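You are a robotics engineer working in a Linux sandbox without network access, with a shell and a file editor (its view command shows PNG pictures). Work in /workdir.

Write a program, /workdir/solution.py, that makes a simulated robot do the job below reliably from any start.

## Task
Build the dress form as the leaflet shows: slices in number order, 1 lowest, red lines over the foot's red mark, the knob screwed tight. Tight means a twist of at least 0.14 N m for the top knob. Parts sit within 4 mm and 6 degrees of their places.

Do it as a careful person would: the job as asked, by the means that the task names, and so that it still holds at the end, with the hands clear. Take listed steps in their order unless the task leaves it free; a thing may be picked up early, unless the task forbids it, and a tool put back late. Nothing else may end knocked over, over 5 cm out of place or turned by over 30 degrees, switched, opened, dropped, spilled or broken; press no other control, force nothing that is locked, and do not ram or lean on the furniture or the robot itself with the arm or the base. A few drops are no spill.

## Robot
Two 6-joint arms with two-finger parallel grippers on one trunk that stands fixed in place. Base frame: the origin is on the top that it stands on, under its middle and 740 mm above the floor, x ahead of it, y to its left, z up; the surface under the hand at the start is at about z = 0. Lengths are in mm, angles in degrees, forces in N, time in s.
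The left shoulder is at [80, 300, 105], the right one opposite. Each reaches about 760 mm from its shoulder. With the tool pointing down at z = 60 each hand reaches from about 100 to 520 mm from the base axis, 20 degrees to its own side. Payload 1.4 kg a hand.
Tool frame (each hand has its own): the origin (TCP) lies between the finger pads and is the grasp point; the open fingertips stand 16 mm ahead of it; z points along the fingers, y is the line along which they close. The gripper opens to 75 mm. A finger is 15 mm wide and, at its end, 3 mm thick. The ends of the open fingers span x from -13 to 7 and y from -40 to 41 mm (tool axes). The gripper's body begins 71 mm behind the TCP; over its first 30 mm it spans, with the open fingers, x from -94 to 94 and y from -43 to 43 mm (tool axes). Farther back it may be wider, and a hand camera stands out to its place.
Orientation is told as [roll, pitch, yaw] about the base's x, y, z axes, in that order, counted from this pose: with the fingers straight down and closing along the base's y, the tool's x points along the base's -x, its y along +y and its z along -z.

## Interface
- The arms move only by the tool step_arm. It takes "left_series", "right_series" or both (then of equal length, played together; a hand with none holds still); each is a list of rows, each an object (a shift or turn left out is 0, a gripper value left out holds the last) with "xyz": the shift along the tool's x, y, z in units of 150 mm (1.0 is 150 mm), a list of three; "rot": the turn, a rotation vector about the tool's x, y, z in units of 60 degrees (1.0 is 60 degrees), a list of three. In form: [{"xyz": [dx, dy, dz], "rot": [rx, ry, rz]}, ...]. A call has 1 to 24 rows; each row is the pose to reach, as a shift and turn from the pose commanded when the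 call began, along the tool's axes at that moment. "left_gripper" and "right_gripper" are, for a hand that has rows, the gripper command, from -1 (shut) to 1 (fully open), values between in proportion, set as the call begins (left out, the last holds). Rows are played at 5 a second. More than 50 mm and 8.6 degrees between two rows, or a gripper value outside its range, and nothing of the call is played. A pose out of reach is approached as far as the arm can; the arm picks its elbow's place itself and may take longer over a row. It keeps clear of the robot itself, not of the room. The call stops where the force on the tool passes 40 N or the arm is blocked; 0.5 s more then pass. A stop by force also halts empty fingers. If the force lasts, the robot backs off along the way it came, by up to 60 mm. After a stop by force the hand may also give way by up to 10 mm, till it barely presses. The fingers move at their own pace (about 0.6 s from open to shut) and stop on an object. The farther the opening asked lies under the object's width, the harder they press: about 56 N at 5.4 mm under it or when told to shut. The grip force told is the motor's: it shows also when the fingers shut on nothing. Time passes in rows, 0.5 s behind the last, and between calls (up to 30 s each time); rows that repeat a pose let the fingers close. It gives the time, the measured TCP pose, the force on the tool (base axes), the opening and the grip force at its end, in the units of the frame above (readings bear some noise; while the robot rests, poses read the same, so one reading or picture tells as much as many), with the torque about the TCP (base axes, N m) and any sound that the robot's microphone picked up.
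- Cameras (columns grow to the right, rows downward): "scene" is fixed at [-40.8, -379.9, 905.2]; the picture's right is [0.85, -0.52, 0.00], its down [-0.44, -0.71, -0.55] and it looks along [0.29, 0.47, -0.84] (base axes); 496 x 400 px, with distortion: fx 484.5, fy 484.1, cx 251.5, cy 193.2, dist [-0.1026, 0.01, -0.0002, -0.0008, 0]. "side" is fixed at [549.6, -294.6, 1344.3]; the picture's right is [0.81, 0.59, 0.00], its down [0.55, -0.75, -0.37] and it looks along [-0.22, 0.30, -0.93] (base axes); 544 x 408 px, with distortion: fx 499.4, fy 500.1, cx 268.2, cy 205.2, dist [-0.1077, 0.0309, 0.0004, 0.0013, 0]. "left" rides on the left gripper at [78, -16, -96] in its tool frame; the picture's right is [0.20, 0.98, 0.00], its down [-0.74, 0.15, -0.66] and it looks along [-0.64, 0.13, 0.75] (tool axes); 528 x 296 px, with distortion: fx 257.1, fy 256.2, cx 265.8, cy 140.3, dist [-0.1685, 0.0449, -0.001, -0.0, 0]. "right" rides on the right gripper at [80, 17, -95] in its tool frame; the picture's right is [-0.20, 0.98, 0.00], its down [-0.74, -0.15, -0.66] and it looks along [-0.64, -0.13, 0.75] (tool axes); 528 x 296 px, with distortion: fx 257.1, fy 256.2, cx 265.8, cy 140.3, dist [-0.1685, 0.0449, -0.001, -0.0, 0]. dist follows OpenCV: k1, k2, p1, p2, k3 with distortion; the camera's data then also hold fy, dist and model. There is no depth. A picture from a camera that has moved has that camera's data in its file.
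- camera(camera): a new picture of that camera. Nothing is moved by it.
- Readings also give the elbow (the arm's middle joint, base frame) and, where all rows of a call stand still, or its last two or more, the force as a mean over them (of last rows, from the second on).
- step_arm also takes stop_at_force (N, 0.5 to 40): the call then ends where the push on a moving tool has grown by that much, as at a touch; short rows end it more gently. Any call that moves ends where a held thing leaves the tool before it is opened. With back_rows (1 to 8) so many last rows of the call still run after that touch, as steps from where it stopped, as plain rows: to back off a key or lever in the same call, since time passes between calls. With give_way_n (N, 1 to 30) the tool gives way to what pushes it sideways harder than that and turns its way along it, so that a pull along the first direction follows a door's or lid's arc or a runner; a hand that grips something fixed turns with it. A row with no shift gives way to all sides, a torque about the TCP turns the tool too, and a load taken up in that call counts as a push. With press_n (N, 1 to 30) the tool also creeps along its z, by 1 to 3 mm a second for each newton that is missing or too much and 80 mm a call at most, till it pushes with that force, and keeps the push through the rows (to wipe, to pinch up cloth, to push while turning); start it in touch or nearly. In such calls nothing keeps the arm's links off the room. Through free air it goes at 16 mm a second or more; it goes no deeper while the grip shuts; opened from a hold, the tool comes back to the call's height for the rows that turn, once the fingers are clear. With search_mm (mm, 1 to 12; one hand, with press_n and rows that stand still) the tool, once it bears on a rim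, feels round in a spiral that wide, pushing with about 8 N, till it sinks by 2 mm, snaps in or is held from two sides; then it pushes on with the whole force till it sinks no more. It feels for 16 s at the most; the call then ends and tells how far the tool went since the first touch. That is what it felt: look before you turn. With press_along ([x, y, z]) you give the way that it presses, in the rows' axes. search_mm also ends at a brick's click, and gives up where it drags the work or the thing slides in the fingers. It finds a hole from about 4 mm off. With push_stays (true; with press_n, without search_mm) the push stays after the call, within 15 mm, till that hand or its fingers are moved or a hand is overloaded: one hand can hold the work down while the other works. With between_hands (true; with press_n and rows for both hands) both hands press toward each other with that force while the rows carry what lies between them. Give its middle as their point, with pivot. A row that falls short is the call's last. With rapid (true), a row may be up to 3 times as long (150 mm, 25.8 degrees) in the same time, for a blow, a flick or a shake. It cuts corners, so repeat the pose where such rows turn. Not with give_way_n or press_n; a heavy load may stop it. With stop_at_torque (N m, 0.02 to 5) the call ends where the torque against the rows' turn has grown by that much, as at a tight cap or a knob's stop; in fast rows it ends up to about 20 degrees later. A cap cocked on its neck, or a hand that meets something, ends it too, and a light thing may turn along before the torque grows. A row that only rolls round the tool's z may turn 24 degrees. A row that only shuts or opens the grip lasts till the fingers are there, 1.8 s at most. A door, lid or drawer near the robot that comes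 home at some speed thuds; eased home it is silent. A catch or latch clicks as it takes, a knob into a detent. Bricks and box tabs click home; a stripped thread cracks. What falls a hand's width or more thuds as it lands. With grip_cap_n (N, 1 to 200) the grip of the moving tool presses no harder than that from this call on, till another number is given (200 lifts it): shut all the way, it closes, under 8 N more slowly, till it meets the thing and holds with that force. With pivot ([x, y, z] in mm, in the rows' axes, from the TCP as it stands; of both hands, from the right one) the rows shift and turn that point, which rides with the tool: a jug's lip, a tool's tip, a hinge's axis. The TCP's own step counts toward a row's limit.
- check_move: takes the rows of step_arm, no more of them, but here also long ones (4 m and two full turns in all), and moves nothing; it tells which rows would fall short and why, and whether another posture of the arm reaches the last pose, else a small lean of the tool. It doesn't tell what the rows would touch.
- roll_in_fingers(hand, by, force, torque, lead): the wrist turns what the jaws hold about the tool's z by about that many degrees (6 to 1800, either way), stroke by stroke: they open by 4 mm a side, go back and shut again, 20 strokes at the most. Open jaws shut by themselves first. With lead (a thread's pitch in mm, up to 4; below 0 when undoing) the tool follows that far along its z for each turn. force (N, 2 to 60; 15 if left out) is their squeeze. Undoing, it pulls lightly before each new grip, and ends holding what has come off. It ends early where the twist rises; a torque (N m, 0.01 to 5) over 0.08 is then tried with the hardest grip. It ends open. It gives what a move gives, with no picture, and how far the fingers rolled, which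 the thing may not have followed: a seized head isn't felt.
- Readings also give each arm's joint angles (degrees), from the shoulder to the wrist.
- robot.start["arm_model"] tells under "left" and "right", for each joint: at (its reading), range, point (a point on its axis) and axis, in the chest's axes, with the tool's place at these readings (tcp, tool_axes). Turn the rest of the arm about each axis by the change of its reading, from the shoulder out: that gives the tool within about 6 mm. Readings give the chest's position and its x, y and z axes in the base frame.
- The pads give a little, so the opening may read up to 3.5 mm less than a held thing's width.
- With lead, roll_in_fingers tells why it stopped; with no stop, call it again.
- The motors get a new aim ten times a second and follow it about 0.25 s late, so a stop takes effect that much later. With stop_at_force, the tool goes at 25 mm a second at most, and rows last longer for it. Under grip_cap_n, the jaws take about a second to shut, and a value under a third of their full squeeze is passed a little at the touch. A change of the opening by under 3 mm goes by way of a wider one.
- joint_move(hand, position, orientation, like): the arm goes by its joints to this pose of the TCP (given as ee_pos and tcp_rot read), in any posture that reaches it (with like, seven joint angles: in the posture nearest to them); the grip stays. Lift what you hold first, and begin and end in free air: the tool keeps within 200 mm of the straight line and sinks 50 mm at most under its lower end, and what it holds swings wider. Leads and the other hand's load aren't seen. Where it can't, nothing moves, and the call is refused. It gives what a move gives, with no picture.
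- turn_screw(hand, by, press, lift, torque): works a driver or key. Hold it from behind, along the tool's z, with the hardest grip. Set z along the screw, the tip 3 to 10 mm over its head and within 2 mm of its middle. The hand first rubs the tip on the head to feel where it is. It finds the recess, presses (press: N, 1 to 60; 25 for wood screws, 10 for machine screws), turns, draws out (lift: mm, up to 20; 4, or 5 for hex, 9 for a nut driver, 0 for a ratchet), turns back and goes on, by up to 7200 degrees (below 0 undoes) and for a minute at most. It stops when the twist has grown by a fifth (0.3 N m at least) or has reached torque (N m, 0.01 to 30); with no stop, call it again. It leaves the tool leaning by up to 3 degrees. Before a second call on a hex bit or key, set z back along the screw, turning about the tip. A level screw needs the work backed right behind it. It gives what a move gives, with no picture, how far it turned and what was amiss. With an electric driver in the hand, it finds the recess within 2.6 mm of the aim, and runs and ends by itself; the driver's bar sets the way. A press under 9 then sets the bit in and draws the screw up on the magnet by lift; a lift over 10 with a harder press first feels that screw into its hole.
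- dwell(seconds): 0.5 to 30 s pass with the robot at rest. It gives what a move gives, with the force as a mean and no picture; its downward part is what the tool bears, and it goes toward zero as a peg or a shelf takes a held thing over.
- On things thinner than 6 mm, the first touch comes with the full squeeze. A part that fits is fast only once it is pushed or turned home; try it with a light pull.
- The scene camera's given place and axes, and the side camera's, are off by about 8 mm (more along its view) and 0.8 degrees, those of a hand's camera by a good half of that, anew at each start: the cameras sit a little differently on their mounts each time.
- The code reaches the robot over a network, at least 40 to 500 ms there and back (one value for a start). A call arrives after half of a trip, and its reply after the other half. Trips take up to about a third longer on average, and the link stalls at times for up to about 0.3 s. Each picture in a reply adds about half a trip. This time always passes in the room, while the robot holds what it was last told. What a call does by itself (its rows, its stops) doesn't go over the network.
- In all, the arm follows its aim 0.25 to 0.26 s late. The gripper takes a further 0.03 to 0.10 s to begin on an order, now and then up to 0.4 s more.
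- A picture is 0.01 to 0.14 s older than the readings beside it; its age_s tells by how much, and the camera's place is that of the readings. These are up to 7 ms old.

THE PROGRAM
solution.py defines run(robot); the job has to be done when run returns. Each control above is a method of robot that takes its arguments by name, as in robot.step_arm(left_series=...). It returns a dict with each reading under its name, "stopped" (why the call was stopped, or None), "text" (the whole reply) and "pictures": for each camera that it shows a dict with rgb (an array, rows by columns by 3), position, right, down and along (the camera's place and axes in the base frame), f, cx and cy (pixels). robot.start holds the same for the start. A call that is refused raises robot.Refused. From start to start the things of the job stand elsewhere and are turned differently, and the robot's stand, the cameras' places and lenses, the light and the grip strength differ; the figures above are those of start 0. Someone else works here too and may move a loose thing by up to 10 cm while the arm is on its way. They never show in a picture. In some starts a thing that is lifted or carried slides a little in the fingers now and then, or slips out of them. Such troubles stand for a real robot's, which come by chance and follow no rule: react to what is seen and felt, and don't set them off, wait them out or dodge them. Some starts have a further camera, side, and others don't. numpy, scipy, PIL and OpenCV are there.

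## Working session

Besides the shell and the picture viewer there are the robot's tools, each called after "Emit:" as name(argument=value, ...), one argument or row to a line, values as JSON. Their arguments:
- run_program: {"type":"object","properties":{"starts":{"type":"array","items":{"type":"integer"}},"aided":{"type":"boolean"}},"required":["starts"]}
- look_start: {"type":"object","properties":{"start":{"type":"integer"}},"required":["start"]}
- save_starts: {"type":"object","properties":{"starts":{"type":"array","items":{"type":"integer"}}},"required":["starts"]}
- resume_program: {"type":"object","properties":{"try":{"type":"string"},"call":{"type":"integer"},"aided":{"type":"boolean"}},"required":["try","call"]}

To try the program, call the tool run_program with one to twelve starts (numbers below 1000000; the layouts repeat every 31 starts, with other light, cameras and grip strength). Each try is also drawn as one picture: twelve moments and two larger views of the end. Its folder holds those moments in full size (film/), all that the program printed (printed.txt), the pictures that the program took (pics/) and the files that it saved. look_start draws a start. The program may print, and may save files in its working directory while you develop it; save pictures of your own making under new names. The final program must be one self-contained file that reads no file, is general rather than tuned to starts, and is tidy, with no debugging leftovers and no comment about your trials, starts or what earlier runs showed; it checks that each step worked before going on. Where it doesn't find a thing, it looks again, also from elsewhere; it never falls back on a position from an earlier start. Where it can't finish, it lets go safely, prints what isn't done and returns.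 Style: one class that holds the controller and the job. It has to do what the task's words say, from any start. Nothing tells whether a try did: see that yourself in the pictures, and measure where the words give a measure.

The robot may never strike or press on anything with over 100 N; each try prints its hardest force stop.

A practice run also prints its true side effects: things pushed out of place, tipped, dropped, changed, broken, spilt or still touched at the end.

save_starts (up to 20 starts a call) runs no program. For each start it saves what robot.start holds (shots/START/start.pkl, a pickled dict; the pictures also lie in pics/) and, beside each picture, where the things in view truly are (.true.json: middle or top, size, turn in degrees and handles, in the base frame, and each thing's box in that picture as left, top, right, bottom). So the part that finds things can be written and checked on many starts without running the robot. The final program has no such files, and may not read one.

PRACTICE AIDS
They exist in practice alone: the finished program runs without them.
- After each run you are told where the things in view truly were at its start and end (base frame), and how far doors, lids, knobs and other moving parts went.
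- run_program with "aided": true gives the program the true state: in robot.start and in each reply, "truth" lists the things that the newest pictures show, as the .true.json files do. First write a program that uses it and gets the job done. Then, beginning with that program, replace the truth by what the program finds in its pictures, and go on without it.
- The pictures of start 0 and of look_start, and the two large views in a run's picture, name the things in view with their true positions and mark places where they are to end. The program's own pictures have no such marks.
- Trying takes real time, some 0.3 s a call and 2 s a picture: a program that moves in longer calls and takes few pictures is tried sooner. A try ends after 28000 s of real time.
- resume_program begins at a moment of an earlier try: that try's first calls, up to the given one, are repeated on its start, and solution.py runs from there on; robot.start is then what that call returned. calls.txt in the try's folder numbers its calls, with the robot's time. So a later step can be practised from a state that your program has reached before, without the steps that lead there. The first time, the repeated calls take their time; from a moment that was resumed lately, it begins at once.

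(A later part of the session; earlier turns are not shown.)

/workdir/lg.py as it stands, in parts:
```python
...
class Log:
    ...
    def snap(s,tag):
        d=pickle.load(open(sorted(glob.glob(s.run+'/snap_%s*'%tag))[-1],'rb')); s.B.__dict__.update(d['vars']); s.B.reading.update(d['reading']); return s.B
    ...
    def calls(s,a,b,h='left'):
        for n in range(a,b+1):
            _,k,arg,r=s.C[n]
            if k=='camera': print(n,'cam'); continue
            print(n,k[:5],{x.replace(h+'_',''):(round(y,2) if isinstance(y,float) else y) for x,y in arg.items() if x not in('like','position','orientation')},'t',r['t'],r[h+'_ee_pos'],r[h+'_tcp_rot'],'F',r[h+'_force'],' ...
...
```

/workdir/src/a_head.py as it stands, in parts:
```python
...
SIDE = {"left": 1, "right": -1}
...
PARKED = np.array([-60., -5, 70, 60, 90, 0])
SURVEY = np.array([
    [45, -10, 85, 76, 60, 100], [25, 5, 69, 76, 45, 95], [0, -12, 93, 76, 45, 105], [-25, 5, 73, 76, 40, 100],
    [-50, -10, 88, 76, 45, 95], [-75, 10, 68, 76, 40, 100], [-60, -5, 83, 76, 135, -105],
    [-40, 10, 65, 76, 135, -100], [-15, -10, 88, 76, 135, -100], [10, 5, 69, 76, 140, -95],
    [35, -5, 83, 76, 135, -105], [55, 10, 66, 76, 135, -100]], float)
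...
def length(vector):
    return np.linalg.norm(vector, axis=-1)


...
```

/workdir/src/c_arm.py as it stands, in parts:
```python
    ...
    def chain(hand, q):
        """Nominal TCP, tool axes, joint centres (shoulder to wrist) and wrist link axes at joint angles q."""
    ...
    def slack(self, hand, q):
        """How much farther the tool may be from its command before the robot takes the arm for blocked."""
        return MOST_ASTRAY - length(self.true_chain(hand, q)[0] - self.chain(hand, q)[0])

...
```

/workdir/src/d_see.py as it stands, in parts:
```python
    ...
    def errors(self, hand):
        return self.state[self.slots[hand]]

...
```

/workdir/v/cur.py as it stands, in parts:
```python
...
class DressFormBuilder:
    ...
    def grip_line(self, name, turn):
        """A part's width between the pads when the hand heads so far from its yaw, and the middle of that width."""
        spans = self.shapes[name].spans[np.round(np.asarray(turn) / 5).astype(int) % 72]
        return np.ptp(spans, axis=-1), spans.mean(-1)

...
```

Emit:
run_program(
  starts=[12,10,6,36,54,33,35,39],
  aided=true,
)

```text
start 12: the program ran to its end; ended at 489 s after 82 calls; force stops 0; side effects: none; picture: runs/022_start12/film.png
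truly, at the start (base frame, mm): dress form foot middle [119.0, 153.0, 125.0], turned -162.0 degrees; turned stem middle [350.0, 252.0, 16.0], turned 133.0 degrees; hem plate middle [483.0, 495.0, 5.0], turned 11.0 degrees; number one slice middle [283.0, 58.0, 9.0], turned -3.0 degrees; number two slice middle [175.0, 329.0, 9.0], turned -82.0 degrees; number three slice middle [359.0, 531.0, 9.0], turned 139.0 degrees; number four slice middle [173.0, 424.0, 9.0], turned -174.0 degrees; number five slice middle [370.0, 402.0, 9.0], turned -114.0 degrees; number six slice middle [131.0, -41.0, 9.0], turned 30.0 degrees; number seven slice middle [361.0, -31.0, 9.0], turned 171.0 degrees; number eight slice middle [415.0, 64.0, 9.0], turned 80.0 degrees; number nine slice middle [430.0, 193.0, 9.0], turned -107.0 degrees; pale neck middle [255.0, 279.0, 9.0], turned -39.0 degrees; brass collar middle [448.0, -49.0, 5.0], turned -7.0 degrees; top knob middle [272.0, 221.0, 14.0], turned -150.0 degrees; peg rail middle [330.0, -262.0, 22.0], turned 0.0 degrees
truly, at the end (base frame, mm): dress form foot middle [119.0, 153.0, 125.0], turned -162.0 degrees; turned stem middle [350.0, 252.0, 16.0], turned 133.0 degrees; hem plate middle [483.0, 495.0, 5.0], turned 11.0 degrees; number one slice middle [283.0, 58.0, 9.0], turned -3.0 degrees; number two slice middle [175.0, 329.0, 9.0], turned -82.0 degrees; number three slice middle [359.0, 531.0, 9.0], turned 139.0 degrees; number four slice middle [173.0, 424.0, 9.0], turned -174.0 degrees; number five slice middle [370.0, 402.0, 9.0], turned -114.0 degrees; number six slice middle [131.0, -41.0, 9.0], turned 30.0 degrees; number seven slice middle [361.0, -31.0, 9.0], turned 171.0 degrees; number eight slice middle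 [415.0, 64.0, 9.0], turned 80.0 degrees; number nine slice middle [430.0, 193.0, 9.0], turned -107.0 degrees; pale neck middle [255.0, 279.0, 9.0], turned -39.0 degrees; brass collar middle [448.0, -49.0, 5.0], turned -7.0 degrees; top knob middle [272.0, 221.0, 14.0], turned -150.0 degrees; folded yellow t-shirt middle [316.0, 701.0, 30.0], turned -89.0 degrees
found 15 missing set() hands ['left', 'right'] off {}
the right arm found no free way; trying again
the right arm found no free way; trying again
  !call 67 stopped in row 3 (right hand): the arm was blocked; the commanded pose []
the right arm found no free way; trying again
  !call 71 stopped in row 3 (right hand): the arm was blocked; the commanded pose []
the right arm found no free way; trying again
  !call 72 stopped in row 3 (right hand): the arm was blocked; the commanded pose []
  !call 73 stopped in row 3 (right hand): the arm was blocked; the commanded pose []
  !call 74 stopped in row 3 (right hand): the arm was blocked; the commanded pose []
the right arm found no free way; trying again
Stopped: the right arm found no free way. Not done: stem, hem plate, slice 1, slice 2, slice 3, slice 4, slice 5, slice 6, slice 7, slice 8, slice 9, neck, collar, knob.
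picks/blocks  calls 82 t 488.5 twists []

start 10: the program ran to its end; ended at 1372 s after 807 calls; force stops 0; side effects: none; picture: runs/022_start10/film.png
truly, at the start (base frame, mm): dress form foot middle [314.0, 351.0, 125.0], turned -89.0 degrees; turned stem middle [135.0, 602.0, 16.0], turned -53.0 degrees; hem plate middle [252.0, 631.0, 5.0], turned -46.0 degrees; number one slice middle [421.0, 239.0, 9.0], turned 76.0 degrees; number two slice middle [442.0, 583.0, 9.0], turned 163.0 degrees; number three slice middle [347.0, 490.0, 9.0], turned -177.0 degrees; number four slice middle [222.0, 486.0, 9.0], turned 160.0 degrees; number five slice middle [148.0, 371.0, 9.0], turned 18.0 degrees; number six slice middle [370.0, 70.0, 9.0], turned 23.0 degrees; number seven slice middle [197.0, 74.0, 9.0], turned 124.0 degrees; number eight slice middle [497.0, 448.0, 9.0], turned 89.0 degrees; number nine slice middle [418.0, 388.0, 9.0], turned -95.0 degrees; pale neck middle [277.0, 175.0, 9.0], turned -10.0 degrees; brass collar middle [498.0, 178.0, 5.0], turned -52.0 degrees; top knob middle [317.0, 235.0, 14.0], turned 171.0 degrees; name bar middle [455.0, -340.0, 11.0], turned -90.0 degrees
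truly, at the end (base frame, mm): dress form foot middle [317.0, 370.0, 125.0], turned -163.0 degrees; turned stem middle [316.0, 370.0, 36.0], turned -149.0 degrees; hem plate middle [317.0, 370.0, 56.0], turned -137.0 degrees; number one slice middle [317.0, 369.0, 69.0], turned -162.0 degrees; number two slice middle [317.0, 369.0, 86.0], turned -163.0 degrees; number three slice middle [317.0, 370.0, 103.0], turned -162.0 degrees; number four slice middle [316.0, 371.0, 120.0], turned -162.0 degrees; number five slice middle [316.0, 372.0, 137.0], turned -162.0 degrees; number six slice middle [316.0, 374.0, 154.0], turned -163.0 degrees; number seven slice middle [316.0, 373.0, 171.0], turned -163.0 degrees; number eight slice middle [316.0, 372.0, 188.0], turned -163.0 degrees; number nine slice middle [317.0, 369.0, 205.0], turned -162.0 degrees; pale neck middle [317.0, 370.0, 222.0], turned -1.0 degrees; brass collar middle [317.0, 371.0, 236.0], turned -36.0 degrees; top knob middle [317.0, 370.0, 255.0], turned 164.0 degrees; stepped cheek middle [305.0, -567.0, 84.0], turned -90.0 degrees
found 15 missing set() hands ['left', 'right'] off {'slice 6': 8}
the slice 1 is not where it was; trying again
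  !call 348 stopped in row 6 (left hand): the held thing left the tool; the comman []
the slice 7 slipped out of the fingers; trying again
  !call 368 stopped in row 6 (right hand): the held thing left the tool; the comma []
the slice 7 slipped out of the fingers; trying again
The dress form is built and its knob is tight.
picks/blocks  set:0/0 stm:1/0 hee:1/0 sl1:3/0 sl2:1/0 sl3:1/0 sl4:1/0 sl5:2/0 sl6:2/0 sl7:4/0 sl8:2/0 sl9:1/0 nek:1/0 cor:1/0 fib:1/0 calls 807 t 1372.3 twists [0.06, 0.1, 0.19, 0.12, 0.45]

start 6: the program ran to its end; ended at 1573 s after 831 calls; force stops 0; side effects: none; picture: runs/022_start6/film.png
truly, at the start (base frame, mm): dress form foot middle [462.0, -62.0, 125.0], turned 4.0 degrees; turned stem middle [582.0, 305.0, 16.0], turned -155.0 degrees; hem plate middle [313.0, 72.0, 5.0], turned 0.0 degrees; number one slice middle [430.0, -232.0, 9.0], turned 10.0 degrees; number two slice middle [384.0, 253.0, 9.0], turned -169.0 degrees; number three slice middle [178.0, 143.0, 9.0], turned 87.0 degrees; number four slice middle [175.0, 246.0, 9.0], turned -175.0 degrees; number five slice middle [133.0, 47.0, 9.0], turned 105.0 degrees; number six slice middle [111.0, -148.0, 9.0], turned 8.0 degrees; number seven slice middle [322.0, -70.0, 9.0], turned -132.0 degrees; number eight slice middle [380.0, 171.0, 9.0], turned -180.0 degrees; number nine slice middle [472.0, 114.0, 9.0], turned 82.0 degrees; pale neck middle [287.0, -228.0, 9.0], turned 65.0 degrees; brass collar middle [220.0, 51.0, 5.0], turned -44.0 degrees; top knob middle [222.0, -248.0, 14.0], turned 73.0 degrees; peg rail middle [330.0, -326.0, 22.0], turned 0.0 degrees
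truly, at the end (base frame, mm): dress form foot middle [407.0, -113.0, 125.0], turned -4.0 degrees; turned stem middle [407.0, -112.0, 36.0], turned 144.0 degrees; hem plate middle [408.0, -113.0, 56.0], turned -44.0 degrees; number one slice middle [407.0, -112.0, 69.0], turned -4.0 degrees; number two slice middle [407.0, -112.0, 86.0], turned -4.0 degrees; number three slice middle [407.0, -112.0, 103.0], turned -4.0 degrees; number four slice middle [407.0, -113.0, 120.0], turned -3.0 degrees; number five slice middle [407.0, -114.0, 137.0], turned -4.0 degrees; number six slice middle [407.0, -116.0, 154.0], turned -5.0 degrees; number seven slice middle [407.0, -116.0, 171.0], turned -5.0 degrees; number eight slice middle [407.0, -115.0, 188.0], turned -5.0 degrees; number nine slice middle [407.0, -112.0, 205.0], turned -7.0 degrees; pale neck middle [407.0, -113.0, 222.0], turned 66.0 degrees; brass collar middle [407.0, -113.0, 236.0], turned -120.0 degrees; top knob middle [407.0, -113.0, 255.0], turned 22.0 degrees; reel stand base middle [310.0, -640.0, 9.0], turned -90.0 degrees
found 15 missing set() hands ['left', 'right'] off {}
The dress form is built and its knob is tight.
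picks/blocks  set:0/0 stm:2/0 hee:1/0 sl1:1/0 sl2:2/0 sl3:1/0 sl4:2/0 sl5:1/0 sl6:2/0 sl7:2/0 sl8:2/0 sl9:1/0 nek:1/0 cor:1/0 fib:1/0 calls 831 t 1572.5 twists [0.08, 0.09, 0.14, 0.25, 0.36]

start 36: the program ran to its end; ended at 1665 s after 967 calls; force stops 0; side effects: none; picture: runs/022_start36/film.png
truly, at the start (base frame, mm): dress form foot middle [189.0, 221.0, 125.0], turned -14.0 degrees; turned stem middle [483.0, 355.0, 16.0], turned 129.0 degrees; hem plate middle [423.0, 439.0, 5.0], turned -89.0 degrees; number one slice middle [389.0, -21.0, 9.0], turned 57.0 degrees; number two slice middle [394.0, 535.0, 9.0], turned -91.0 degrees; number three slice middle [257.0, 360.0, 9.0], turned 155.0 degrees; number four slice middle [182.0, 468.0, 9.0], turned -155.0 degrees; number five slice middle [191.0, 44.0, 9.0], turned -179.0 degrees; number six slice middle [485.0, 186.0, 9.0], turned 95.0 degrees; number seven slice middle [175.0, -39.0, 9.0], turned -68.0 degrees; number eight slice middle [379.0, 346.0, 9.0], turned -141.0 degrees; number nine slice middle [387.0, 198.0, 9.0], turned -64.0 degrees; pale neck middle [312.0, 120.0, 9.0], turned -158.0 degrees; brass collar middle [563.0, -11.0, 5.0], turned 64.0 degrees; top knob middle [477.0, -42.0, 14.0], turned -143.0 degrees; peg rail middle [330.0, -262.0, 22.0], turned 0.0 degrees
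truly, at the end (base frame, mm): dress form foot middle [237.0, 210.0, 125.0], turned -44.0 degrees; turned stem middle [237.0, 210.0, 36.0], turned 93.0 degrees; hem plate middle [237.0, 209.0, 56.0], turned -161.0 degrees; number one slice middle [238.0, 211.0, 69.0], turned -44.0 degrees; number two slice middle [238.0, 211.0, 86.0], turned -44.0 degrees; number three slice middle [237.0, 210.0, 103.0], turned -44.0 degrees; number four slice middle [237.0, 209.0, 120.0], turned -43.0 degrees; number five slice middle [236.0, 208.0, 137.0], turned -42.0 degrees; number six slice middle [234.0, 207.0, 154.0], turned -43.0 degrees; number seven slice middle [235.0, 207.0, 171.0], turned -44.0 degrees; number eight slice middle [236.0, 208.0, 188.0], turned -44.0 degrees; number nine slice middle [238.0, 210.0, 205.0], turned -44.0 degrees; pale neck middle [237.0, 209.0, 222.0], turned 136.0 degrees; brass collar middle [237.0, 210.0, 236.0], turned -46.0 degrees; top knob middle [237.0, 210.0, 255.0], turned -161.0 degrees; stepped cheek middle [305.0, -615.0, 84.0], turned -90.0 degrees
found 15 missing set() hands ['left', 'right'] off {}
the rod is not where it was; trying again
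the collar slipped out of the fingers; trying again
  !call 569 stopped in row 1 (right hand): the held thing left the tool; the comma []
The dress form is built and its knob is tight.
picks/blocks  set:0/0 stm:2/0 hee:1/0 sl1:2/0 sl2:2/0 sl3:2/0 sl4:2/0 sl5:2/0 sl6:2/0 sl7:1/0 sl8:2/0 sl9:2/0 nek:1/0 cor:3/0 fib:1/0 calls 967 t 1664.7 twists [0.05, 0.14, 0.2, 0.18, 0.42]

start 54: the program ran to its end; ended at 1295 s after 810 calls; force stops 0; side effects: none; picture: runs/022_start54/film.png
truly, at the start (base frame, mm): dress form foot middle [448.0, 49.0, 125.0], turned -105.0 degrees; turned stem middle [459.0, 182.0, 16.0], turned 17.0 degrees; hem plate middle [171.0, 330.0, 5.0], turned 38.0 degrees; number one slice middle [365.0, -156.0, 9.0], turned 91.0 degrees; number two slice middle [424.0, 341.0, 9.0], turned -6.0 degrees; number three slice middle [295.0, 26.0, 9.0], turned 178.0 degrees; number four slice middle [257.0, 216.0, 9.0], turned -172.0 degrees; number five slice middle [335.0, -63.0, 9.0], turned 168.0 degrees; number six slice middle [214.0, -189.0, 9.0], turned -59.0 degrees; number seven slice middle [153.0, -81.0, 9.0], turned -18.0 degrees; number eight slice middle [371.0, 193.0, 9.0], turned 62.0 degrees; number nine slice middle [202.0, 137.0, 9.0], turned -173.0 degrees; pale neck middle [292.0, -131.0, 9.0], turned 142.0 degrees; brass collar middle [404.0, -52.0, 5.0], turned -167.0 degrees; top knob middle [435.0, -173.0, 14.0], turned -53.0 degrees; peg rail middle [330.0, -326.0, 22.0], turned 0.0 degrees
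truly, at the end (base frame, mm): dress form foot middle [389.0, 74.0, 125.0], turned 157.0 degrees; turned stem middle [389.0, 73.0, 36.0], turned 23.0 degrees; hem plate middle [389.0, 75.0, 56.0], turned 99.0 degrees; number one slice middle [388.0, 73.0, 69.0], turned 157.0 degrees; number two slice middle [388.0, 73.0, 86.0], turned 157.0 degrees; number three slice middle [388.0, 73.0, 103.0], turned 158.0 degrees; number four slice middle [389.0, 75.0, 120.0], turned 157.0 degrees; number five slice middle [390.0, 75.0, 137.0], turned 158.0 degrees; number six slice middle [391.0, 78.0, 154.0], turned 158.0 degrees; number seven slice middle [390.0, 77.0, 171.0], turned 159.0 degrees; number eight slice middle [390.0, 76.0, 188.0], turned 159.0 degrees; number nine slice middle [389.0, 73.0, 205.0], turned 159.0 degrees; pale neck middle [389.0, 74.0, 222.0], turned 159.0 degrees; brass collar middle [389.0, 75.0, 236.0], turned 178.0 degrees; top knob middle [389.0, 74.0, 255.0], turned -42.0 degrees; reel stand base middle [310.0, -640.0, 9.0], turned -90.0 degrees
found 15 missing set() hands ['left', 'right'] off {}
the slice 7 is not where it was; trying again
The dress form is built and its knob is tight.
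picks/blocks  set:0/0 stm:1/0 hee:2/0 sl1:1/0 sl2:2/0 sl3:1/0 sl4:1/0 sl5:1/0 sl6:2/0 sl7:3/0 sl8:2/0 sl9:1/0 nek:1/0 cor:1/0 fib:1/0 calls 810 t 1295.0 twists [0.07, 0.06, 0.07, 0.24, 0.31]

start 33: the program ran to its end; ended at 1393 s after 843 calls; force stops 0; side effects: none; picture: runs/022_start33/film.png
truly, at the start (base frame, mm): dress form foot middle [306.0, 42.0, 125.0], turned -86.0 degrees; turned stem middle [209.0, -56.0, 16.0], turned 96.0 degrees; hem plate middle [407.0, 298.0, 5.0], turned -71.0 degrees; number one slice middle [354.0, -91.0, 9.0], turned 10.0 degrees; number two slice middle [422.0, 81.0, 9.0], turned 93.0 degrees; number three slice middle [149.0, 64.0, 9.0], turned -104.0 degrees; number four slice middle [240.0, 242.0, 9.0], turned 176.0 degrees; number five slice middle [202.0, -128.0, 9.0], turned -171.0 degrees; number six slice middle [448.0, -133.0, 9.0], turned -93.0 degrees; number seven slice middle [197.0, -247.0, 9.0], turned -14.0 degrees; number eight slice middle [349.0, 207.0, 9.0], turned 179.0 degrees; number nine slice middle [240.0, 163.0, 9.0], turned -23.0 degrees; pale neck middle [443.0, -236.0, 9.0], turned 103.0 degrees; brass collar middle [504.0, -59.0, 5.0], turned -14.0 degrees; top knob middle [570.0, -235.0, 14.0], turned -64.0 degrees; peg rail middle [330.0, -326.0, 22.0], turned 0.0 degrees
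truly, at the end (base frame, mm): dress form foot middle [307.0, 44.0, 125.0], turned -123.0 degrees; turned stem middle [307.0, 44.0, 36.0], turned 83.0 degrees; hem plate middle [306.0, 44.0, 56.0], turned -113.0 degrees; number one slice middle [308.0, 43.0, 69.0], turned -123.0 degrees; number two slice middle [308.0, 43.0, 86.0], turned -124.0 degrees; number three slice middle [307.0, 44.0, 103.0], turned -123.0 degrees; number four slice middle [306.0, 44.0, 120.0], turned -123.0 degrees; number five slice middle [305.0, 45.0, 137.0], turned -123.0 degrees; number six slice middle [304.0, 46.0, 154.0], turned -123.0 degrees; number seven slice middle [304.0, 45.0, 171.0], turned -123.0 degrees; number eight slice middle [305.0, 44.0, 188.0], turned -124.0 degrees; number nine slice middle [307.0, 43.0, 205.0], turned -124.0 degrees; pale neck middle [519.0, 145.0, 12.0], turned 96.0 degrees; brass collar middle [504.0, -59.0, 5.0], turned -14.0 degrees; top knob middle [570.0, -235.0, 14.0], turned -64.0 degrees; reel stand base middle [310.0, -640.0, 9.0], turned -90.0 degrees
found 15 missing set() hands ['left', 'right'] off {}
  !call 160 stopped in row 12 (right hand): the held thing left the tool; the comm []
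the slice 1 slipped out of the fingers; trying again
the slice 8 is not where it was; trying again
  !call 518 stopped in row 20 (right hand): the held thing left the tool; the comm []
the neck slipped out of the fingers; trying again
the neck is not on the rod; trying again
the neck is not on the rod; trying again
the left arm found no free way; trying again
the neck is not on the rod; trying again
Stopped: the neck is not on the rod. Not done: neck, collar, knob.
picks/blocks  set:0/0 stm:1/0 hee:2/0 sl1:3/0 sl2:2/0 sl3:1/0 sl4:2/0 sl5:1/0 sl6:1/0 sl7:2/0 sl8:3/0 sl9:2/0 calls 843 t 1393.0 twists []

start 35: the program ran to its end; ended at 1626 s after 845 calls; force stops 0; side effects: none; picture: runs/022_start35/film.png
truly, at the start (base frame, mm): dress form foot middle [320.0, 511.0, 125.0], turned -61.0 degrees; turned stem middle [477.0, 596.0, 16.0], turned 126.0 degrees; hem plate middle [382.0, 688.0, 5.0], turned -148.0 degrees; number one slice middle [351.0, 375.0, 9.0], turned 101.0 degrees; number two slice middle [150.0, 708.0, 9.0], turned 173.0 degrees; number three slice middle [466.0, 444.0, 9.0], turned 57.0 degrees; number four slice middle [272.0, 703.0, 9.0], turned 173.0 degrees; number five slice middle [232.0, 234.0, 9.0], turned -173.0 degrees; number six slice middle [367.0, 259.0, 9.0], turned 170.0 degrees; number seven slice middle [144.0, 171.0, 9.0], turned -86.0 degrees; number eight slice middle [137.0, 553.0, 9.0], turned -90.0 degrees; number nine slice middle [228.0, 342.0, 9.0], turned 5.0 degrees; pale neck middle [201.0, 481.0, 9.0], turned 86.0 degrees; brass collar middle [429.0, 345.0, 5.0], turned -43.0 degrees; top knob middle [485.0, 272.0, 14.0], turned -88.0 degrees; name bar middle [455.0, -240.0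, 11.0], turned -90.0 degrees
truly, at the end (base frame, mm): dress form foot middle [304.0, 519.0, 125.0], turned -143.0 degrees; turned stem middle [304.0, 519.0, 36.0], turned 31.0 degrees; hem plate middle [304.0, 520.0, 56.0], turned -162.0 degrees; number one slice middle [305.0, 518.0, 69.0], turned -142.0 degrees; number two slice middle [305.0, 518.0, 86.0], turned -142.0 degrees; number three slice middle [305.0, 518.0, 103.0], turned -141.0 degrees; number four slice middle [304.0, 520.0, 120.0], turned -143.0 degrees; number five slice middle [303.0, 520.0, 137.0], turned -142.0 degrees; number six slice middle [302.0, 522.0, 154.0], turned -143.0 degrees; number seven slice middle [302.0, 522.0, 171.0], turned -142.0 degrees; number eight slice middle [303.0, 521.0, 188.0], turned -142.0 degrees; number nine slice middle [304.0, 518.0, 205.0], turned -141.0 degrees; pale neck middle [304.0, 519.0, 222.0], turned 37.0 degrees; brass collar middle [304.0, 519.0, 236.0], turned -35.0 degrees; top knob middle [304.0, 519.0, 255.0], turned -66.0 degrees; folded yellow t-shirt middle [316.0, 901.0, 30.0], turned -89.0 degrees
found 15 missing set() hands ['left', 'right'] off {}
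  !call 432 stopped in row 4 (left hand): the held thing left the tool; the comman []
the slice 9 slipped out of the fingers; trying again
The dress form is built and its knob is tight.
picks/blocks  set:0/0 stm:1/1 hee:1/0 sl1:2/0 sl2:2/0 sl3:2/0 sl4:2/0 sl5:2/0 sl6:1/0 sl7:2/0 sl8:1/0 sl9:3/0 nek:1/0 cor:1/0 fib:1/0 calls 845 t 1625.8 twists [0.07, 0.17, 0.11, 0.23, 0.34]

start 39: the program ran to its end; ended at 1349 s after 859 calls; force stops 0; side effects: none; picture: runs/022_start39/film.png
truly, at the start (base frame, mm): dress form foot middle [341.0, 245.0, 125.0], turned -87.0 degrees; turned stem middle [343.0, 395.0, 16.0], turned -172.0 degrees; hem plate middle [497.0, 541.0, 5.0], turned 147.0 degrees; number one slice middle [465.0, -6.0, 9.0], turned -156.0 degrees; number two slice middle [453.0, 447.0, 9.0], turned 23.0 degrees; number three slice middle [194.0, 363.0, 9.0], turned -9.0 degrees; number four slice middle [175.0, 462.0, 9.0], turned 175.0 degrees; number five slice middle [283.0, 149.0, 9.0], turned -5.0 degrees; number six slice middle [122.0, 3.0, 9.0], turned 57.0 degrees; number seven slice middle [294.0, 58.0, 9.0], turned 15.0 degrees; number eight slice middle [186.0, 193.0, 9.0], turned -53.0 degrees; number nine slice middle [477.0, 317.0, 9.0], turned 66.0 degrees; pale neck middle [224.0, -18.0, 9.0], turned -176.0 degrees; brass collar middle [401.0, 129.0, 5.0], turned 67.0 degrees; top knob middle [377.0, -7.0, 14.0], turned 48.0 degrees; peg rail middle [330.0, -262.0, 22.0], turned 0.0 degrees
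truly, at the end (base frame, mm): dress form foot middle [338.0, 251.0, 125.0], turned -175.0 degrees; turned stem middle [338.0, 250.0, 36.0], turned -85.0 degrees; hem plate middle [338.0, 251.0, 56.0], turned 59.0 degrees; number one slice middle [338.0, 250.0, 69.0], turned -175.0 degrees; number two slice middle [338.0, 250.0, 86.0], turned -175.0 degrees; number three slice middle [339.0, 250.0, 103.0], turned -175.0 degrees; number four slice middle [338.0, 251.0, 120.0], turned -175.0 degrees; number five slice middle [338.0, 252.0, 137.0], turned -175.0 degrees; number six slice middle [338.0, 254.0, 154.0], turned -175.0 degrees; number seven slice middle [338.0, 254.0, 171.0], turned -174.0 degrees; number eight slice middle [338.0, 253.0, 188.0], turned -175.0 degrees; number nine slice middle [338.0, 250.0, 205.0], turned -175.0 degrees; pale neck middle [339.0, 251.0, 222.0], turned -130.0 degrees; brass collar middle [338.0, 251.0, 236.0], turned 70.0 degrees; top knob middle [338.0, 251.0, 255.0], turned 81.0 degrees; stepped cheek middle [305.0, -615.0, 84.0], turned -90.0 degrees
found 15 missing set() hands ['left', 'right'] off {}
  !call 454 stopped in row 4 (left hand): the held thing left the tool; the comman []
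the fingers missed the slice 9; trying again
  !call 473 stopped in row 3 (left hand): the held thing left the tool; the comman []
the fingers missed the slice 9; trying again
The dress form is built and its knob is tight.
picks/blocks  set:0/0 stm:1/0 hee:2/0 sl1:1/0 sl2:2/0 sl3:2/0 sl4:1/0 sl5:2/0 sl6:1/0 sl7:2/0 sl8:2/0 sl9:5/0 nek:1/0 cor:1/0 fib:1/0 calls 859 t 1348.7 twists [0.03, 0.05, 0.06, 0.21, 0.3]
```

```bash
cd /workdir; ls runs | grep 022
for r in runs/022*; do echo $r; grep -E "heldgap|wiggle" $r/detail.txt | sed 's/   */ /g' | tr '\n' ';' | cut -c1-500; echo; done; grep -h settle runs/022*/detail.txt | awk '{n[$3]++; s+=$4; if($4>1.2)b++; c++} END{for(k in n)print k,n[k]; print s/c,b,c}'
```

```text
022_start10
022_start12
022_start33
022_start35
022_start36
022_start39
022_start54
022_start6
runs/022_start10
537 heldgap 10.1 z 250.3 [-2. -1. 28.];538 wiggle (250.0, 3, 2) z 247.6;539 heldgap 7.1 z 247.5 [ 1. 0. 25.];

runs/022_start12

runs/022_start33

runs/022_start35
111 wiggle (223.0, 5, 2) z 239.9;577 heldgap 4.8 z 245.5 [ 0. 1. 25.];

runs/022_start36
641 heldgap 7.4 z 247.7 [ 1. 0. 25.];

runs/022_start39
589 heldgap 9.9 z 250.4 [-1. 0. 28.];590 wiggle (250.0, 3, 2) z 247.5;591 heldgap 7.0 z 247.7 [ 1. 0. 25.];

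runs/022_start54
541 heldgap 10.1 z 251.3 [-1. 1. 28.];542 wiggle (250.0, 3, 2) z 248.5;543 heldgap 7.0 z 248.2 [ 0. 0. 25.];

runs/022_start6
563 heldgap 7.1 z 248.3 [ 1. 0. 25.];

0 48
1 69
2 40
3 18
4 84
0.894208 41 259
```

```bash
cd /workdir; cat > t22.py <<'E'
from lg import *
for run in sorted(glob.glob(sys.argv[1])):
    L=Log(run); ns=sorted(L.L)
    for n,c in L.C.items():
        r=c[3]; st=r.get('stopped') or ''
        lost=[h for h in SIDE if 'left the tool' in st and h in st]
        if not lost: continue
        h=lost[0]; e=L.L[max(k for k in ns if k<n)]; g=max(k for k in L.C if k<=n and L.C[k][3].get('by')=='grip')
        det=[l for l in open(run+'/detail.txt') if ' pick ' in l and int(l.split()[0])<n][-1].split(); name=' '.join(det[3:5]) if det[3] in('slice','hem') else det[3]
        after=[L.L[k]['truth'].get(name) for k in ns if k>n][:4]; t=after[-1]
        print(run[5:],n,name,det[-6:-3] if 0 else '',r['by'],'since grip %.1fs/%d calls'%(r['t']-L.C[g][3]['t'],n-g),'cap',L.C[g][2].get('grip_cap_n'),'w',L.C[g][3][h+'_grip_width'],'at',np.round(r[h+'_ee_pos']),'->',t and (t['centre'],t['tilt']))
E
python3 t22.py 'runs/02[02]*'; python3 t22.py 'runs/01[67]*'
```

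```text
020_start1 373 slice 7  travel since grip 4.8s/3 calls cap 200 w 52.0 at [159. -78. 236.] -> ([128.0, -76.0, 9.0], 0)
020_start1 388 slice 7  rise since grip 2.6s/1 calls cap 200 w 52.2 at [143. -64.  70.] -> ([139.0, -77.0, 9.0], 0)
020_start6 797 slice 9  travel since grip 5.7s/3 calls cap 200 w 74.5 at [244. 617. 351.] -> ([484.0, 318.0, 9.0], 0)
022_start10 348 slice 7  rise since grip 2.6s/1 calls cap 200 w 52.0 at [197.  72.  82.] -> ([196.0, 76.0, 9.0], 0)
022_start10 368 slice 7  rise since grip 2.0s/1 calls cap 200 w 0.0 at [243. 616. 353.] -> ([192.0, 73.0, 9.0], 0)
022_start33 160 slice 1  travel since grip 5.2s/3 calls cap 200 w 70.7 at [243. 615. 352.] -> ([341.0, -104.0, 9.0], 0)
022_start33 518 neck  travel since grip 6.6s/3 calls cap 200 w 61.2 at [243. 615. 352.] -> ([519.0, 145.0, 12.0], 90)
022_start35 432 slice 9  rise since grip 1.6s/1 calls cap 200 w 38.9 at [219. 342.  41.] -> ([227.0, 343.0, 9.0], 0)
022_start36 569 collar  travel since grip 2.6s/2 calls cap 200 w 44.1 at [242. 617. 351.] -> ([571.0, -13.0, 5.0], 0)
022_start39 454 slice 9  grip since grip 0.0s/0 calls cap 200 w 0.0 at [453. 374.  37.] -> ([454.0, 374.0, 9.0], 0)
022_start39 473 slice 9  grip since grip 0.0s/0 calls cap 200 w 0.0 at [454. 374.  38.] -> ([462.0, 377.0, 9.0], 0)Traceback (most recent call last):
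  File "/workdir/t22.py", line 8, in <module>
    h=lost[0]; e=L.L[max(k for k in ns if k<n)]; g=max(k for k in L.C if k<=n and L.C[k][3].get('by')=='grip')
                                                   ~~~^^^^^^^^^^^^^^^^^^^^^^^^^^^^^^^^^^^^^^^^^^^^^^^^^^^^^^^^
ValueError: max() iterable argument is empty
```

```bash
cd /workdir; sed -i 's/lost=\[h for h in SIDE if .left the tool. in st and h in st\]/lost=[h for h in SIDE if "left the tool" in st and h+" hand" in st]/' t22.py; python3 t22.py 'runs/02[02]*' | cut -c1-150; grep -v "see\|find" runs/022_start12/detail.txt | head; python3 - <<'E'
from lg import *
L=Log('022_start12'); B=L.snap('set_foot'); print(B.errors('right')[:18]); print(B.errors('left')[:18])
for n in range(30,82):
    c=L.C[n]; r=c[3]
    if 'aim' in r:
        h=min(SIDE,key=lambda h:length(B.chain(h,r['q'])[0]-r[h+'_ee_pos']))
        if n>55 or h=='right': print(n,h,r['by'],r['q'].round(),'slack %.0f'%B.slack(h,r['q']),(r['stopped'] or '')[:30])
print([round(B.slack('right',q)) for q in SURVEY],B.slack('right',PARKED))
E
```

```text
020_start1 373 slice 7  travel since grip 4.8s/3 calls cap 200 w 52.0 at [159. -78. 236.] -> ([128.0, -76.0, 9.0], 0)
020_start1 388 slice 7  rise since grip 2.6s/1 calls cap 200 w 52.2 at [143. -64.  70.] -> ([139.0, -77.0, 9.0], 0)
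020_start6 797 slice 9  travel since grip 5.7s/3 calls cap 200 w 39.8 at [389. 199. 269.] -> ([484.0, 318.0, 9.0], 0)
022_start10 348 slice 7  rise since grip 2.6s/1 calls cap 200 w 52.0 at [197.  72.  82.] -> ([196.0, 76.0, 9.0], 0)
022_start10 368 slice 7  rise since grip 2.0s/1 calls cap 200 w 52.0 at [199.  70.  77.] -> ([192.0, 73.0, 9.0], 0)
022_start33 160 slice 1  travel since grip 5.2s/3 calls cap 200 w 55.5 at [ 349. -114.   76.] -> ([341.0, -104.0, 9.0], 0)
022_start33 518 neck  travel since grip 6.6s/3 calls cap 200 w 24.7 at [279. -71. 485.] -> ([519.0, 145.0, 12.0], 90)
022_start35 432 slice 9  rise since grip 1.6s/1 calls cap 200 w 38.9 at [219. 342.  41.] -> ([227.0, 343.0, 9.0], 0)
022_start36 569 collar  travel since grip 2.6s/2 calls cap 200 w 28.7 at [564. -10.  84.] -> ([571.0, -13.0, 5.0], 0)
022_start39 454 slice 9  grip since grip 0.0s/0 calls cap 200 w 0.0 at [453. 374.  37.] -> ([454.0, 374.0, 9.0], 0)
022_start39 473 slice 9  grip since grip 0.0s/0 calls cap 200 w 0.0 at [454. 374.  38.] -> ([462.0, 377.0, 9.0], 0)
57 ===== set_foot
[ 0.43  0.05  0.39  7.36 -1.3  -0.78  7.45  0.2  -5.16 -0.08  0.45  0.4  32.39 -2.72 -8.83  0.37 -0.3   0.  ]
[ 0.44  0.38  0.08  1.58  0.43 -3.4   0.92  2.82 -0.07  0.46 -0.01 -0.94  7.76 -2.74 -4.03 -0.17 -1.46 -0.  ]
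31 right travel [-60.  -5.  70.  60.  90.  -0.] slack 4 
56 left travel [  55.    9.   67.   76.  135. -100.] slack 50 
59 left travel [-60.  -5.  70.  60.  90.  -0.] slack 44 
60 right rise [-60.   0.  56.  68.  90.  -0.] slack 4 
61 right rise [-60.   6.  40.  77.  90.  -0.] slack 4 
62 right rise [-60.   8.  31.  78.  89.   0.] slack 2 
63 right rise [-60.   8.  27.  76.  89.   1.] slack -0 
64 right rise [-61.   5.  28.  70.  88.   1.] slack -3 
65 right rise [-61.   3.  28.  65.  88.   2.] slack -5 
66 right rise [-61.   4.  24.  61.  87.   3.] slack -7 
67 right rise [-61.  -1.  33.  50.  87.   4.] slack -10 stopped in row 3 (right hand):
68 right rise [-61.   1.  27.  47.  87.   6.] slack -11 
69 right rise [-61.   1.  27.  41.  87.   6.] slack -12 
70 right rise [-61.  -1.  31.  31.  87.   7.] slack -14 
71 right rise [-61.   1.  29.  24.  87.   9.] slack -15 stopped in row 3 (right hand):
72 right rise [-61.   1.  30.  15.  88.  10.] slack -15 stopped in row 3 (right hand):
73 right rise [-60.   2.  32.   3.  90.  10.] slack -16 stopped in row 3 (right hand):
74 right rise [-60.   7.  28.  -7.  91.  10.] slack -15 stopped in row 3 (right hand):
75 right rise [-58.  15.  27. -32.  94.  10.] slack -13 stopped in row 4 (right hand):
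76 right rise [-57. -40.  76. -88.  92.   8.] slack 9 
77 right travel [-71. -33.  78. -52.  91.  66.] slack -3 
78 right rise [-71. -26.  64. -45.  90.  66.] slack -4 
79 right rise [-75. -17.  46. -35.  89.  70.] slack -2 
80 right rise [-49. -17.   4. -42.  88.  48.] slack 11 stopped in row 20 (right hand)
81 right travel [-47.  -4.  18.  -6.  90.  33.] slack -11 stopped in row 8 (right hand):
[23, 31, 36, 32, 25, 17, 13, 17, 24, 25, 25, 22] 3.8700044530362874
```

```bash
cd /workdir; grep -E "pick|put" runs/022_start39/detail.txt | grep "slice 9"; python3 - <<'E'
from lg import *
L=Log('022_start39'); L.calls(450,455); print([ (t,L.B.grip_line('slice 9',t)[0].round()) for t in range(0,91,15)])
E
echo; awk '/===== stem/,/===== hem/' runs/022_start35/detail.txt | cut -c1-120 | tail -32; awk '/===== fit_knob/,/stroke/' runs/022_start35/detail.txt | cut -c1-130 | grep -E "load|gap|lower"
```

```text
428 pick left slice 9 0 20.0 [475.  319.   65.7]
445 pick left slice 9 180 35.0 [452.3 375.3 108.2]
463 pick left slice 9 180 44.0 [452.6 375.6 107.2]
482 pick left slice 9 180 20.0 [460.4 379.  113.6]
498 pick left slice 9 180 35.0 [451.1 397.7 272.3]
450 cam
451 step_ {} t 756.2 [453.8, 378.3, 19.4] [0.4, -36.4, -72.3] F [0.2, 0.5, 0.5] w 60.8 
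452 step_ {} t 757.1 [453.5, 378.7, 19.4] [0.4, -36.4, -72.3] F [0.2, 0.1, 1.7] w 60.8 
453 step_ {} t 758.1 [453.0, 379.3, 19.4] [0.4, -36.4, -72.2] F [0.2, -0.1, 0.7] w 60.8 
454 step_ {'gripper': -1.0, 'grip_cap_n': 200} t 759.5 [452.9, 373.8, 37.4] [0.8, -38.6, -71.8] F [0.7, 0.2, -0.8] w 0.0 stopped in row 4 (left hand): the held thing left the tool; the commanded pose is now the measured one
455 step_ {'gripper': 0.62, 'grip_cap_n': 200} t 761.2 [453.0, 374.1, 37.2] [1.0, -38.6, -72.1] F [-0.5, 0.1, -0.6] w 60.5 
[(0, np.float64(43.0)), (15, np.float64(46.0)), (30, np.float64(53.0)), (45, np.float64(64.0)), (60, np.float64(78.0)), (75, np.float64(86.0)), (90, np.float64(87.0))]

93 ===== stem
93 pick left stem 80 35.0 [480.5 596.3   0.2]
95    see stem sc 0.80 ag 0.84 su 2.6 sh 0.85 [ 1.6 -4.7  0.3 -0.3  0.1  0.1] 
97    see stem sc 0.78 ag 0.83 su 0.9 sh 0.86 [ 0.4 -0.3  0.2 -0.3 -0.3 -0.1] 
98    settle 0 0.5
101    load sc 0.72 ag 0.78 moved [ 1.   0.2 -0.9] [ 0.3 -0.5  0.3] tilt 0.4 true 1 w 29.9
103    load sc 0.73 ag 0.80 moved [ 0.  -0.  -0.1] [ 0.2 -0.1  0.3] tilt 0.3 true 0 w 29.9
103    see foot None
103    see rod sc 0.60 ag 0.74 su 0.5 sh 0.29 [ 0.1 -0.1 -0.5  0.1  0.2 -0.2] 
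108    settle 4 0.5
109    lower 238 (0, 0, 0) True [ 0.9 -0.2  2.7]
110    lower 223 (0, 0, 0) False [ 1.   0.2 17.1]
111    wiggle (223.0, 5, 2) z 239.9
113    load sc 0.70 ag 0.79 moved [ 0.1  0.1 -0.1] [0.1 0.1 0.2] tilt 3.1 true 3 w 29.9
113    see foot None
113    see rod sc 0.57 ag 0.76 su 0.4 sh 0.27 [ 0.7  0.1 -0.2  0.1 -0.1  0.1] 
118    settle 4 0.8
119    lower 238 (0, 0, 0) True [-1.  -0.1  0.5]
120    lower 223 (0, 0, 0) True [-1.5 -0.5 -0.7]
121    lower 165 (0, 0, 0) True [-1.2 -0.3 -0.7]
125    see foot sc 0.86 ag 0.91 su 1.3 sh 0.77 [ 0.   0.7 -0.8  0.5  0.3 -0.2] 
125    see stem sc 0.73 ag 0.69 su 1.0 sh 0.59 [-0.  -0.3 -0.1 -0.6  0.1  0.2] 
125    see rod sc 0.69 ag 0.83 su 2.8 sh 0.68 [-0.5 -0.   0.1  0.4 -1.8  1.1] 
125 ===== hem plate
571    load sc 0.66 ag 0.81 moved [-0.1  0.4  0.9] [ 0.3  0.9 -0.3] tilt 1.5 true 1 w 24.8
573    load sc 0.74 ag 0.90 moved [-0.5  0.3  0.2] [-0.7 -0.3  1.2] tilt 0.9 true 1 w 24.8
576    lower 244 (0, 0, 0) True [0.  0.3 1.7]
577    load sc 0.64 ag 0.69 moved [-0.6  0.2  0.5] [-0.5 -0.3  0.6] tilt 0.9 true 0 w 24.8
577    heldgap 4.8 z 245.5 [ 0.  1. 25.]
582    gap 6.0 ([313.0, 516.0, 261.0], -45.0, 0, -119.0)
```

```bash
cd /workdir; awk '/===== set_foot/,/===== hem/' runs/022_start36/detail.txt | cut -c1-120 | grep -v settle | head -70
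```

```text
57 ===== set_foot
62    see foot sc 0.80 ag 0.84 su 1.7 sh 0.90 [-2.  -3.5 -2.4  0.3 -0.2 -0.2] 
62    see rod sc 0.57 ag 0.45 su 0.3 sh 0.29 [-0.2  0.  -0.3  0.1 -0.1  0.1] 
64    see foot sc 0.84 ag 0.86 su 0.8 sh 0.89 [ 0.4 -0.8 -0.8  0.2  0.3 -0.2] 
64    see rod sc 0.71 ag 0.71 su 0.5 sh 0.25 [-0.2  0.1  0.3 -0.2  0.3 -0.1] 
64 move foot [187.6 221.9 345.3] right 90 46 0.0 [104.4 -25.9   0.    0. ]
66    see foot None
66    see rod sc 0.74 ag 0.85 su 3.6 sh 0.49 [ 1.   2.2  3.2 -0.3 -2.2  0.2] 
78    see foot sc 0.75 ag 0.72 su 5.1 sh 0.60 [-19.3  -8.6 -17.2   0.3  -1.3   0.2] 
78    see rod sc 0.79 ag 0.72 su 1.1 sh 0.46 [-0.8 -0.2 -0.3  0.   0.7 -0. ] 
81    see foot sc 0.82 ag 0.84 su 1.0 sh 0.62 [-0.4 -0.5 -1.7  0.3  0.3 -0.3] 
81    see rod sc 0.79 ag 0.77 su 0.8 sh 0.36 [ 0.5  0.3 -0.2 -0.1  0.4 -0.2] 
85    see foot sc 0.77 ag 0.80 su 2.1 sh 0.66 [-0.4 -1.9 -1.3  0.5  0.  -0.6] 
85    see rod sc 0.73 ag 0.67 su 0.8 sh 0.25 [ 0.7  0.2 -0.1  0.   0.2 -0.2] 
89    see foot sc 0.81 ag 0.84 su 0.7 sh 0.69 [-0.4  0.3 -0.6 -0.   0.1 -0.1] 
89    see rod sc 0.77 ag 0.73 su 0.3 sh 0.19 [-0.2 -0.   0.1 -0.1  0.2 -0. ] 
89 move foot [234.2 200.9 346.7] left 0 46 0.0 [  0.   -0.  -16.4   0. ]
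91    see foot None
91    see rod sc 0.72 ag 0.77 su 2.7 sh 0.40 [-0.7  0.4  0.8 -0.5  1.9  0.3] 
100    see foot sc 0.78 ag 0.82 su 0.7 sh 0.69 [ 1.1  0.1 -1.3 -0.1  1.7 -0.5] 
100    see rod sc 0.75 ag 0.69 su 1.2 sh 0.63 [-0.1 -0.1 -0.5 -0.1  0.8 -0.2] 
103    see foot sc 0.82 ag 0.84 su 0.6 sh 0.70 [-0.8  0.1 -0.1 -0.  -0.2  0. ] 
103    see rod sc 0.84 ag 0.82 su 1.0 sh 0.64 [-0.3  0.   0.5 -0.4  0.5 -0.1] 
106    see foot sc 0.77 ag 0.81 su 1.4 sh 0.68 [-0.9 -0.7 -0.8  0.3  0.1 -0.3] 
106    see rod sc 0.75 ag 0.69 su 1.5 sh 0.64 [ 0.5 -0.  -0.2 -0.1  0.8 -0.4] 
110    see foot sc 0.82 ag 0.84 su 0.9 sh 0.70 [-0.5  0.4 -0.5 -0.  -0.2 -0. ] 
110    see rod sc 0.82 ag 0.82 su 0.7 sh 0.63 [-0.2  0.   0.3 -0.2  0.3 -0.1] 
110 ===== stem
110 pick left stem 315 10.0 [485.  353.9  -0.5]
113    see stem sc 0.72 ag 0.81 su 2.5 sh 0.70 [ 0.9 -3.2 -1.6 -0.5 -0.  -0.1] 
115    see stem sc 0.65 ag 0.75 su 1.2 sh 0.75 [-0.4  0.5  0.2 -0.6 -1.2  1. ] 
120    load sc 0.63 ag 0.76 moved [-2.4 -1.7 -0.7] [ 0.3 -0.4 -0.4] tilt 0.8 true 1 w 29.3
120 put left [444.  308.    2.6]
122    load sc 0.66 ag 0.75 moved [-0.  -0.2  0. ] [ 0.2 -0.  -0.1] tilt 0.1 true 1 w 29.3
127    see stem sc 0.71 ag 0.80 su 1.0 sh 0.70 [-0.3 -0.4  0.1 -0.6 -0.3 -0. ] 
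127 pick left stem 0 38.0 [443.3 306.8   2.4]
129    see stem sc 0.79 ag 0.83 su 1.3 sh 0.85 [-1.6  0.   1.5 -0.4  0.8 -0.1] 
131    see stem sc 0.78 ag 0.79 su 1.0 sh 0.86 [-0.1  0.5  0.6 -0.2 -0.3  0.3] 
138    load sc 0.72 ag 0.83 moved [0.1 1.6 0.6] [ 0.2 -0.5  0.2] tilt 0.1 true 0 w 30.2
140    load sc 0.64 ag 0.75 moved [ 0.   0.  -0.1] [-0.1  0.1  0.2] tilt 0.3 true 0 w 30.2
140    see foot None
140    see rod sc 0.55 ag 0.65 su 2.3 sh 0.21 [ 0.3  0.6  0.2 -0.1  1.   1.2] 
142    lower 238 (0, 0, 0) True [ 0.3 -0.6 -0.6]
143    lower 223 (0, 0, 0) True [-0.3 -0.1  0.3]
144    lower 165 (0, 0, 0) True [ 0.2 -0.1  0.1]
149    see foot None
149    see stem sc 0.82 ag 0.78 su 1.1 sh 0.63 [ 1.1 -0.2  0.1 -0.  -0.  -0. ] 
149    see rod sc 0.78 ag 0.73 su 1.0 sh 0.48 [ 0.1  0.1  0.7 -0.4  0.4 -0.2] 
149 ===== hem plate
```

```bash
cd /workdir; grep -nE "move foot|=====" runs/022_start36/detail.txt | sed -n 1,30p | cut -c1-90 | tr '\n' ';'; echo; grep -E "see rod.*BAD|see rod None" runs/022*/detail.txt | cut -c1-110 | head -30; python3 - <<'E'
from lg import *
L=Log('022_start36')
for n in (57,62,66,78,85,100): print(n,L.L[max(k for k in L.L if k<=n)]['truth']['foot']['centre'])
L.calls(67,76,'right')
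E
```

```text
7:57 ===== set_foot;12:64 move foot [187.6 221.9 345.3] right 90 46 0.0 [104.4 -25.9   0.    0. ];24:89 move foot [234.2 200.9 346.7] left 0 46 0.0 [  0.   -0.  -16.4   0. ];36:110 ===== stem;60:149 ===== hem plate;78:172 ===== slice 1;105:211 ===== slice 2;132:254 ===== slice 3;159:291 ===== slice 4;186:335 ===== slice 5;213:378 ===== slice 6;245:417 ===== slice 7;264:437 ===== slice 8;291:474 ===== slice 9;342:530 ===== neck;366:555 ===== collar;398:620 ===== fit_knob;
runs/022_start10/detail.txt:520    see rod None
runs/022_start10/detail.txt:531    see rod None
runs/022_start10/detail.txt:533    see rod None
runs/022_start10/detail.txt:537    see rod None
runs/022_start10/detail.txt:539    see rod None
runs/022_start33/detail.txt:207    see rod sc 0.64 ag 0.86 su 6.0 sh 0.77 [ 0.3  2.7  0.2 -0.4 -2.5  1.4] BAD
runs/022_start33/detail.txt:372    see rod sc 0.68 ag 0.87 su 6.5 sh 0.44 [ 0.3  2.4  1.3 -0.3 -2.1  0.5] BAD
runs/022_start33/detail.txt:578    see rod None
runs/022_start33/detail.txt:582    see rod None
runs/022_start33/detail.txt:584    see rod None
runs/022_start33/detail.txt:586    see rod None
runs/022_start33/detail.txt:588    see rod None
runs/022_start33/detail.txt:647    see rod None
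runs/022_start33/detail.txt:651    see rod None
runs/022_start33/detail.txt:653    see rod None
runs/022_start33/detail.txt:655    see rod None
runs/022_start33/detail.txt:657    see rod None
runs/022_start33/detail.txt:763    see rod None
runs/022_start33/detail.txt:767    see rod None
runs/022_start33/detail.txt:769    see rod None
runs/022_start33/detail.txt:771    see rod None
runs/022_start33/detail.txt:773    see rod None
runs/022_start33/detail.txt:832    see rod None
runs/022_start33/detail.txt:836    see rod None
runs/022_start33/detail.txt:838    see rod None
runs/022_start33/detail.txt:840    see rod None
runs/022_start33/detail.txt:842    see rod None
runs/022_start35/detail.txt:562    see rod None
runs/022_start35/detail.txt:573    see rod None
runs/022_start35/detail.txt:577    see rod None
57 [189.0, 221.0, 125.0]
62 [189.0, 221.0, 125.0]
66 [189.0, 221.0, 125.0]
78 [236.0, 199.0, 125.0]
85 [236.0, 199.0, 125.0]
100 [237.0, 203.0, 125.0]
67 step_ {} t 139.0 [182.4, 226.6, 230.0] [2.0, -48.5, 73.8] F [-0.4, -2.9, -0.8] w 48.4 
68 step_ {} t 140.0 [181.7, 226.7, 225.7] [1.9, -48.2, 73.9] F [-0.1, 0.9, 0.6] w 48.4 
69 step_ {} t 141.0 [181.6, 225.4, 229.0] [2.0, -48.9, 73.8] F [0.3, 0.5, 0.4] w 48.4 
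70 step_ {'gripper': -1.0, 'grip_cap_n': 200} t 142.8 [182.0, 224.8, 229.7] [1.7, -48.8, 73.7] F [-0.2, -0.1, -0.1] w 7.8 
71 step_ {} t 148.2 [255.7, 200.6, 231.8] [7.1, -43.7, 72.2] F [-3.5, -1.2, -4.7] w 7.8 
72 step_ {} t 150.0 [256.0, 195.8, 231.5] [7.7, -46.3, 71.9] F [-2.9, 0.9, 3.4] w 7.8 
73 step_ {'gripper': 0.28, 'grip_cap_n': 200} t 151.6 [262.6, 198.2, 233.2] [4.8, -47.4, 73.8] F [-1.9, 0.8, 1.4] w 48.1 
74 step_ {} t 153.3 [257.3, 157.7, 273.9] [4.9, -47.6, 73.8] F [0.4, 0.2, -0.5] w 47.8 
75 step_ {} t 158.8 [326.7, -574.0, 347.2] [0.1, -53.9, -44.7] F [0.9, -0.2, 1.4] w 47.8 
76 step_ {} t 160.0 [243.5, -616.8, 352.0] [-0.3, -55.1, -59.5] F [0.4, -0.5, 2.5] w 47.8 
```

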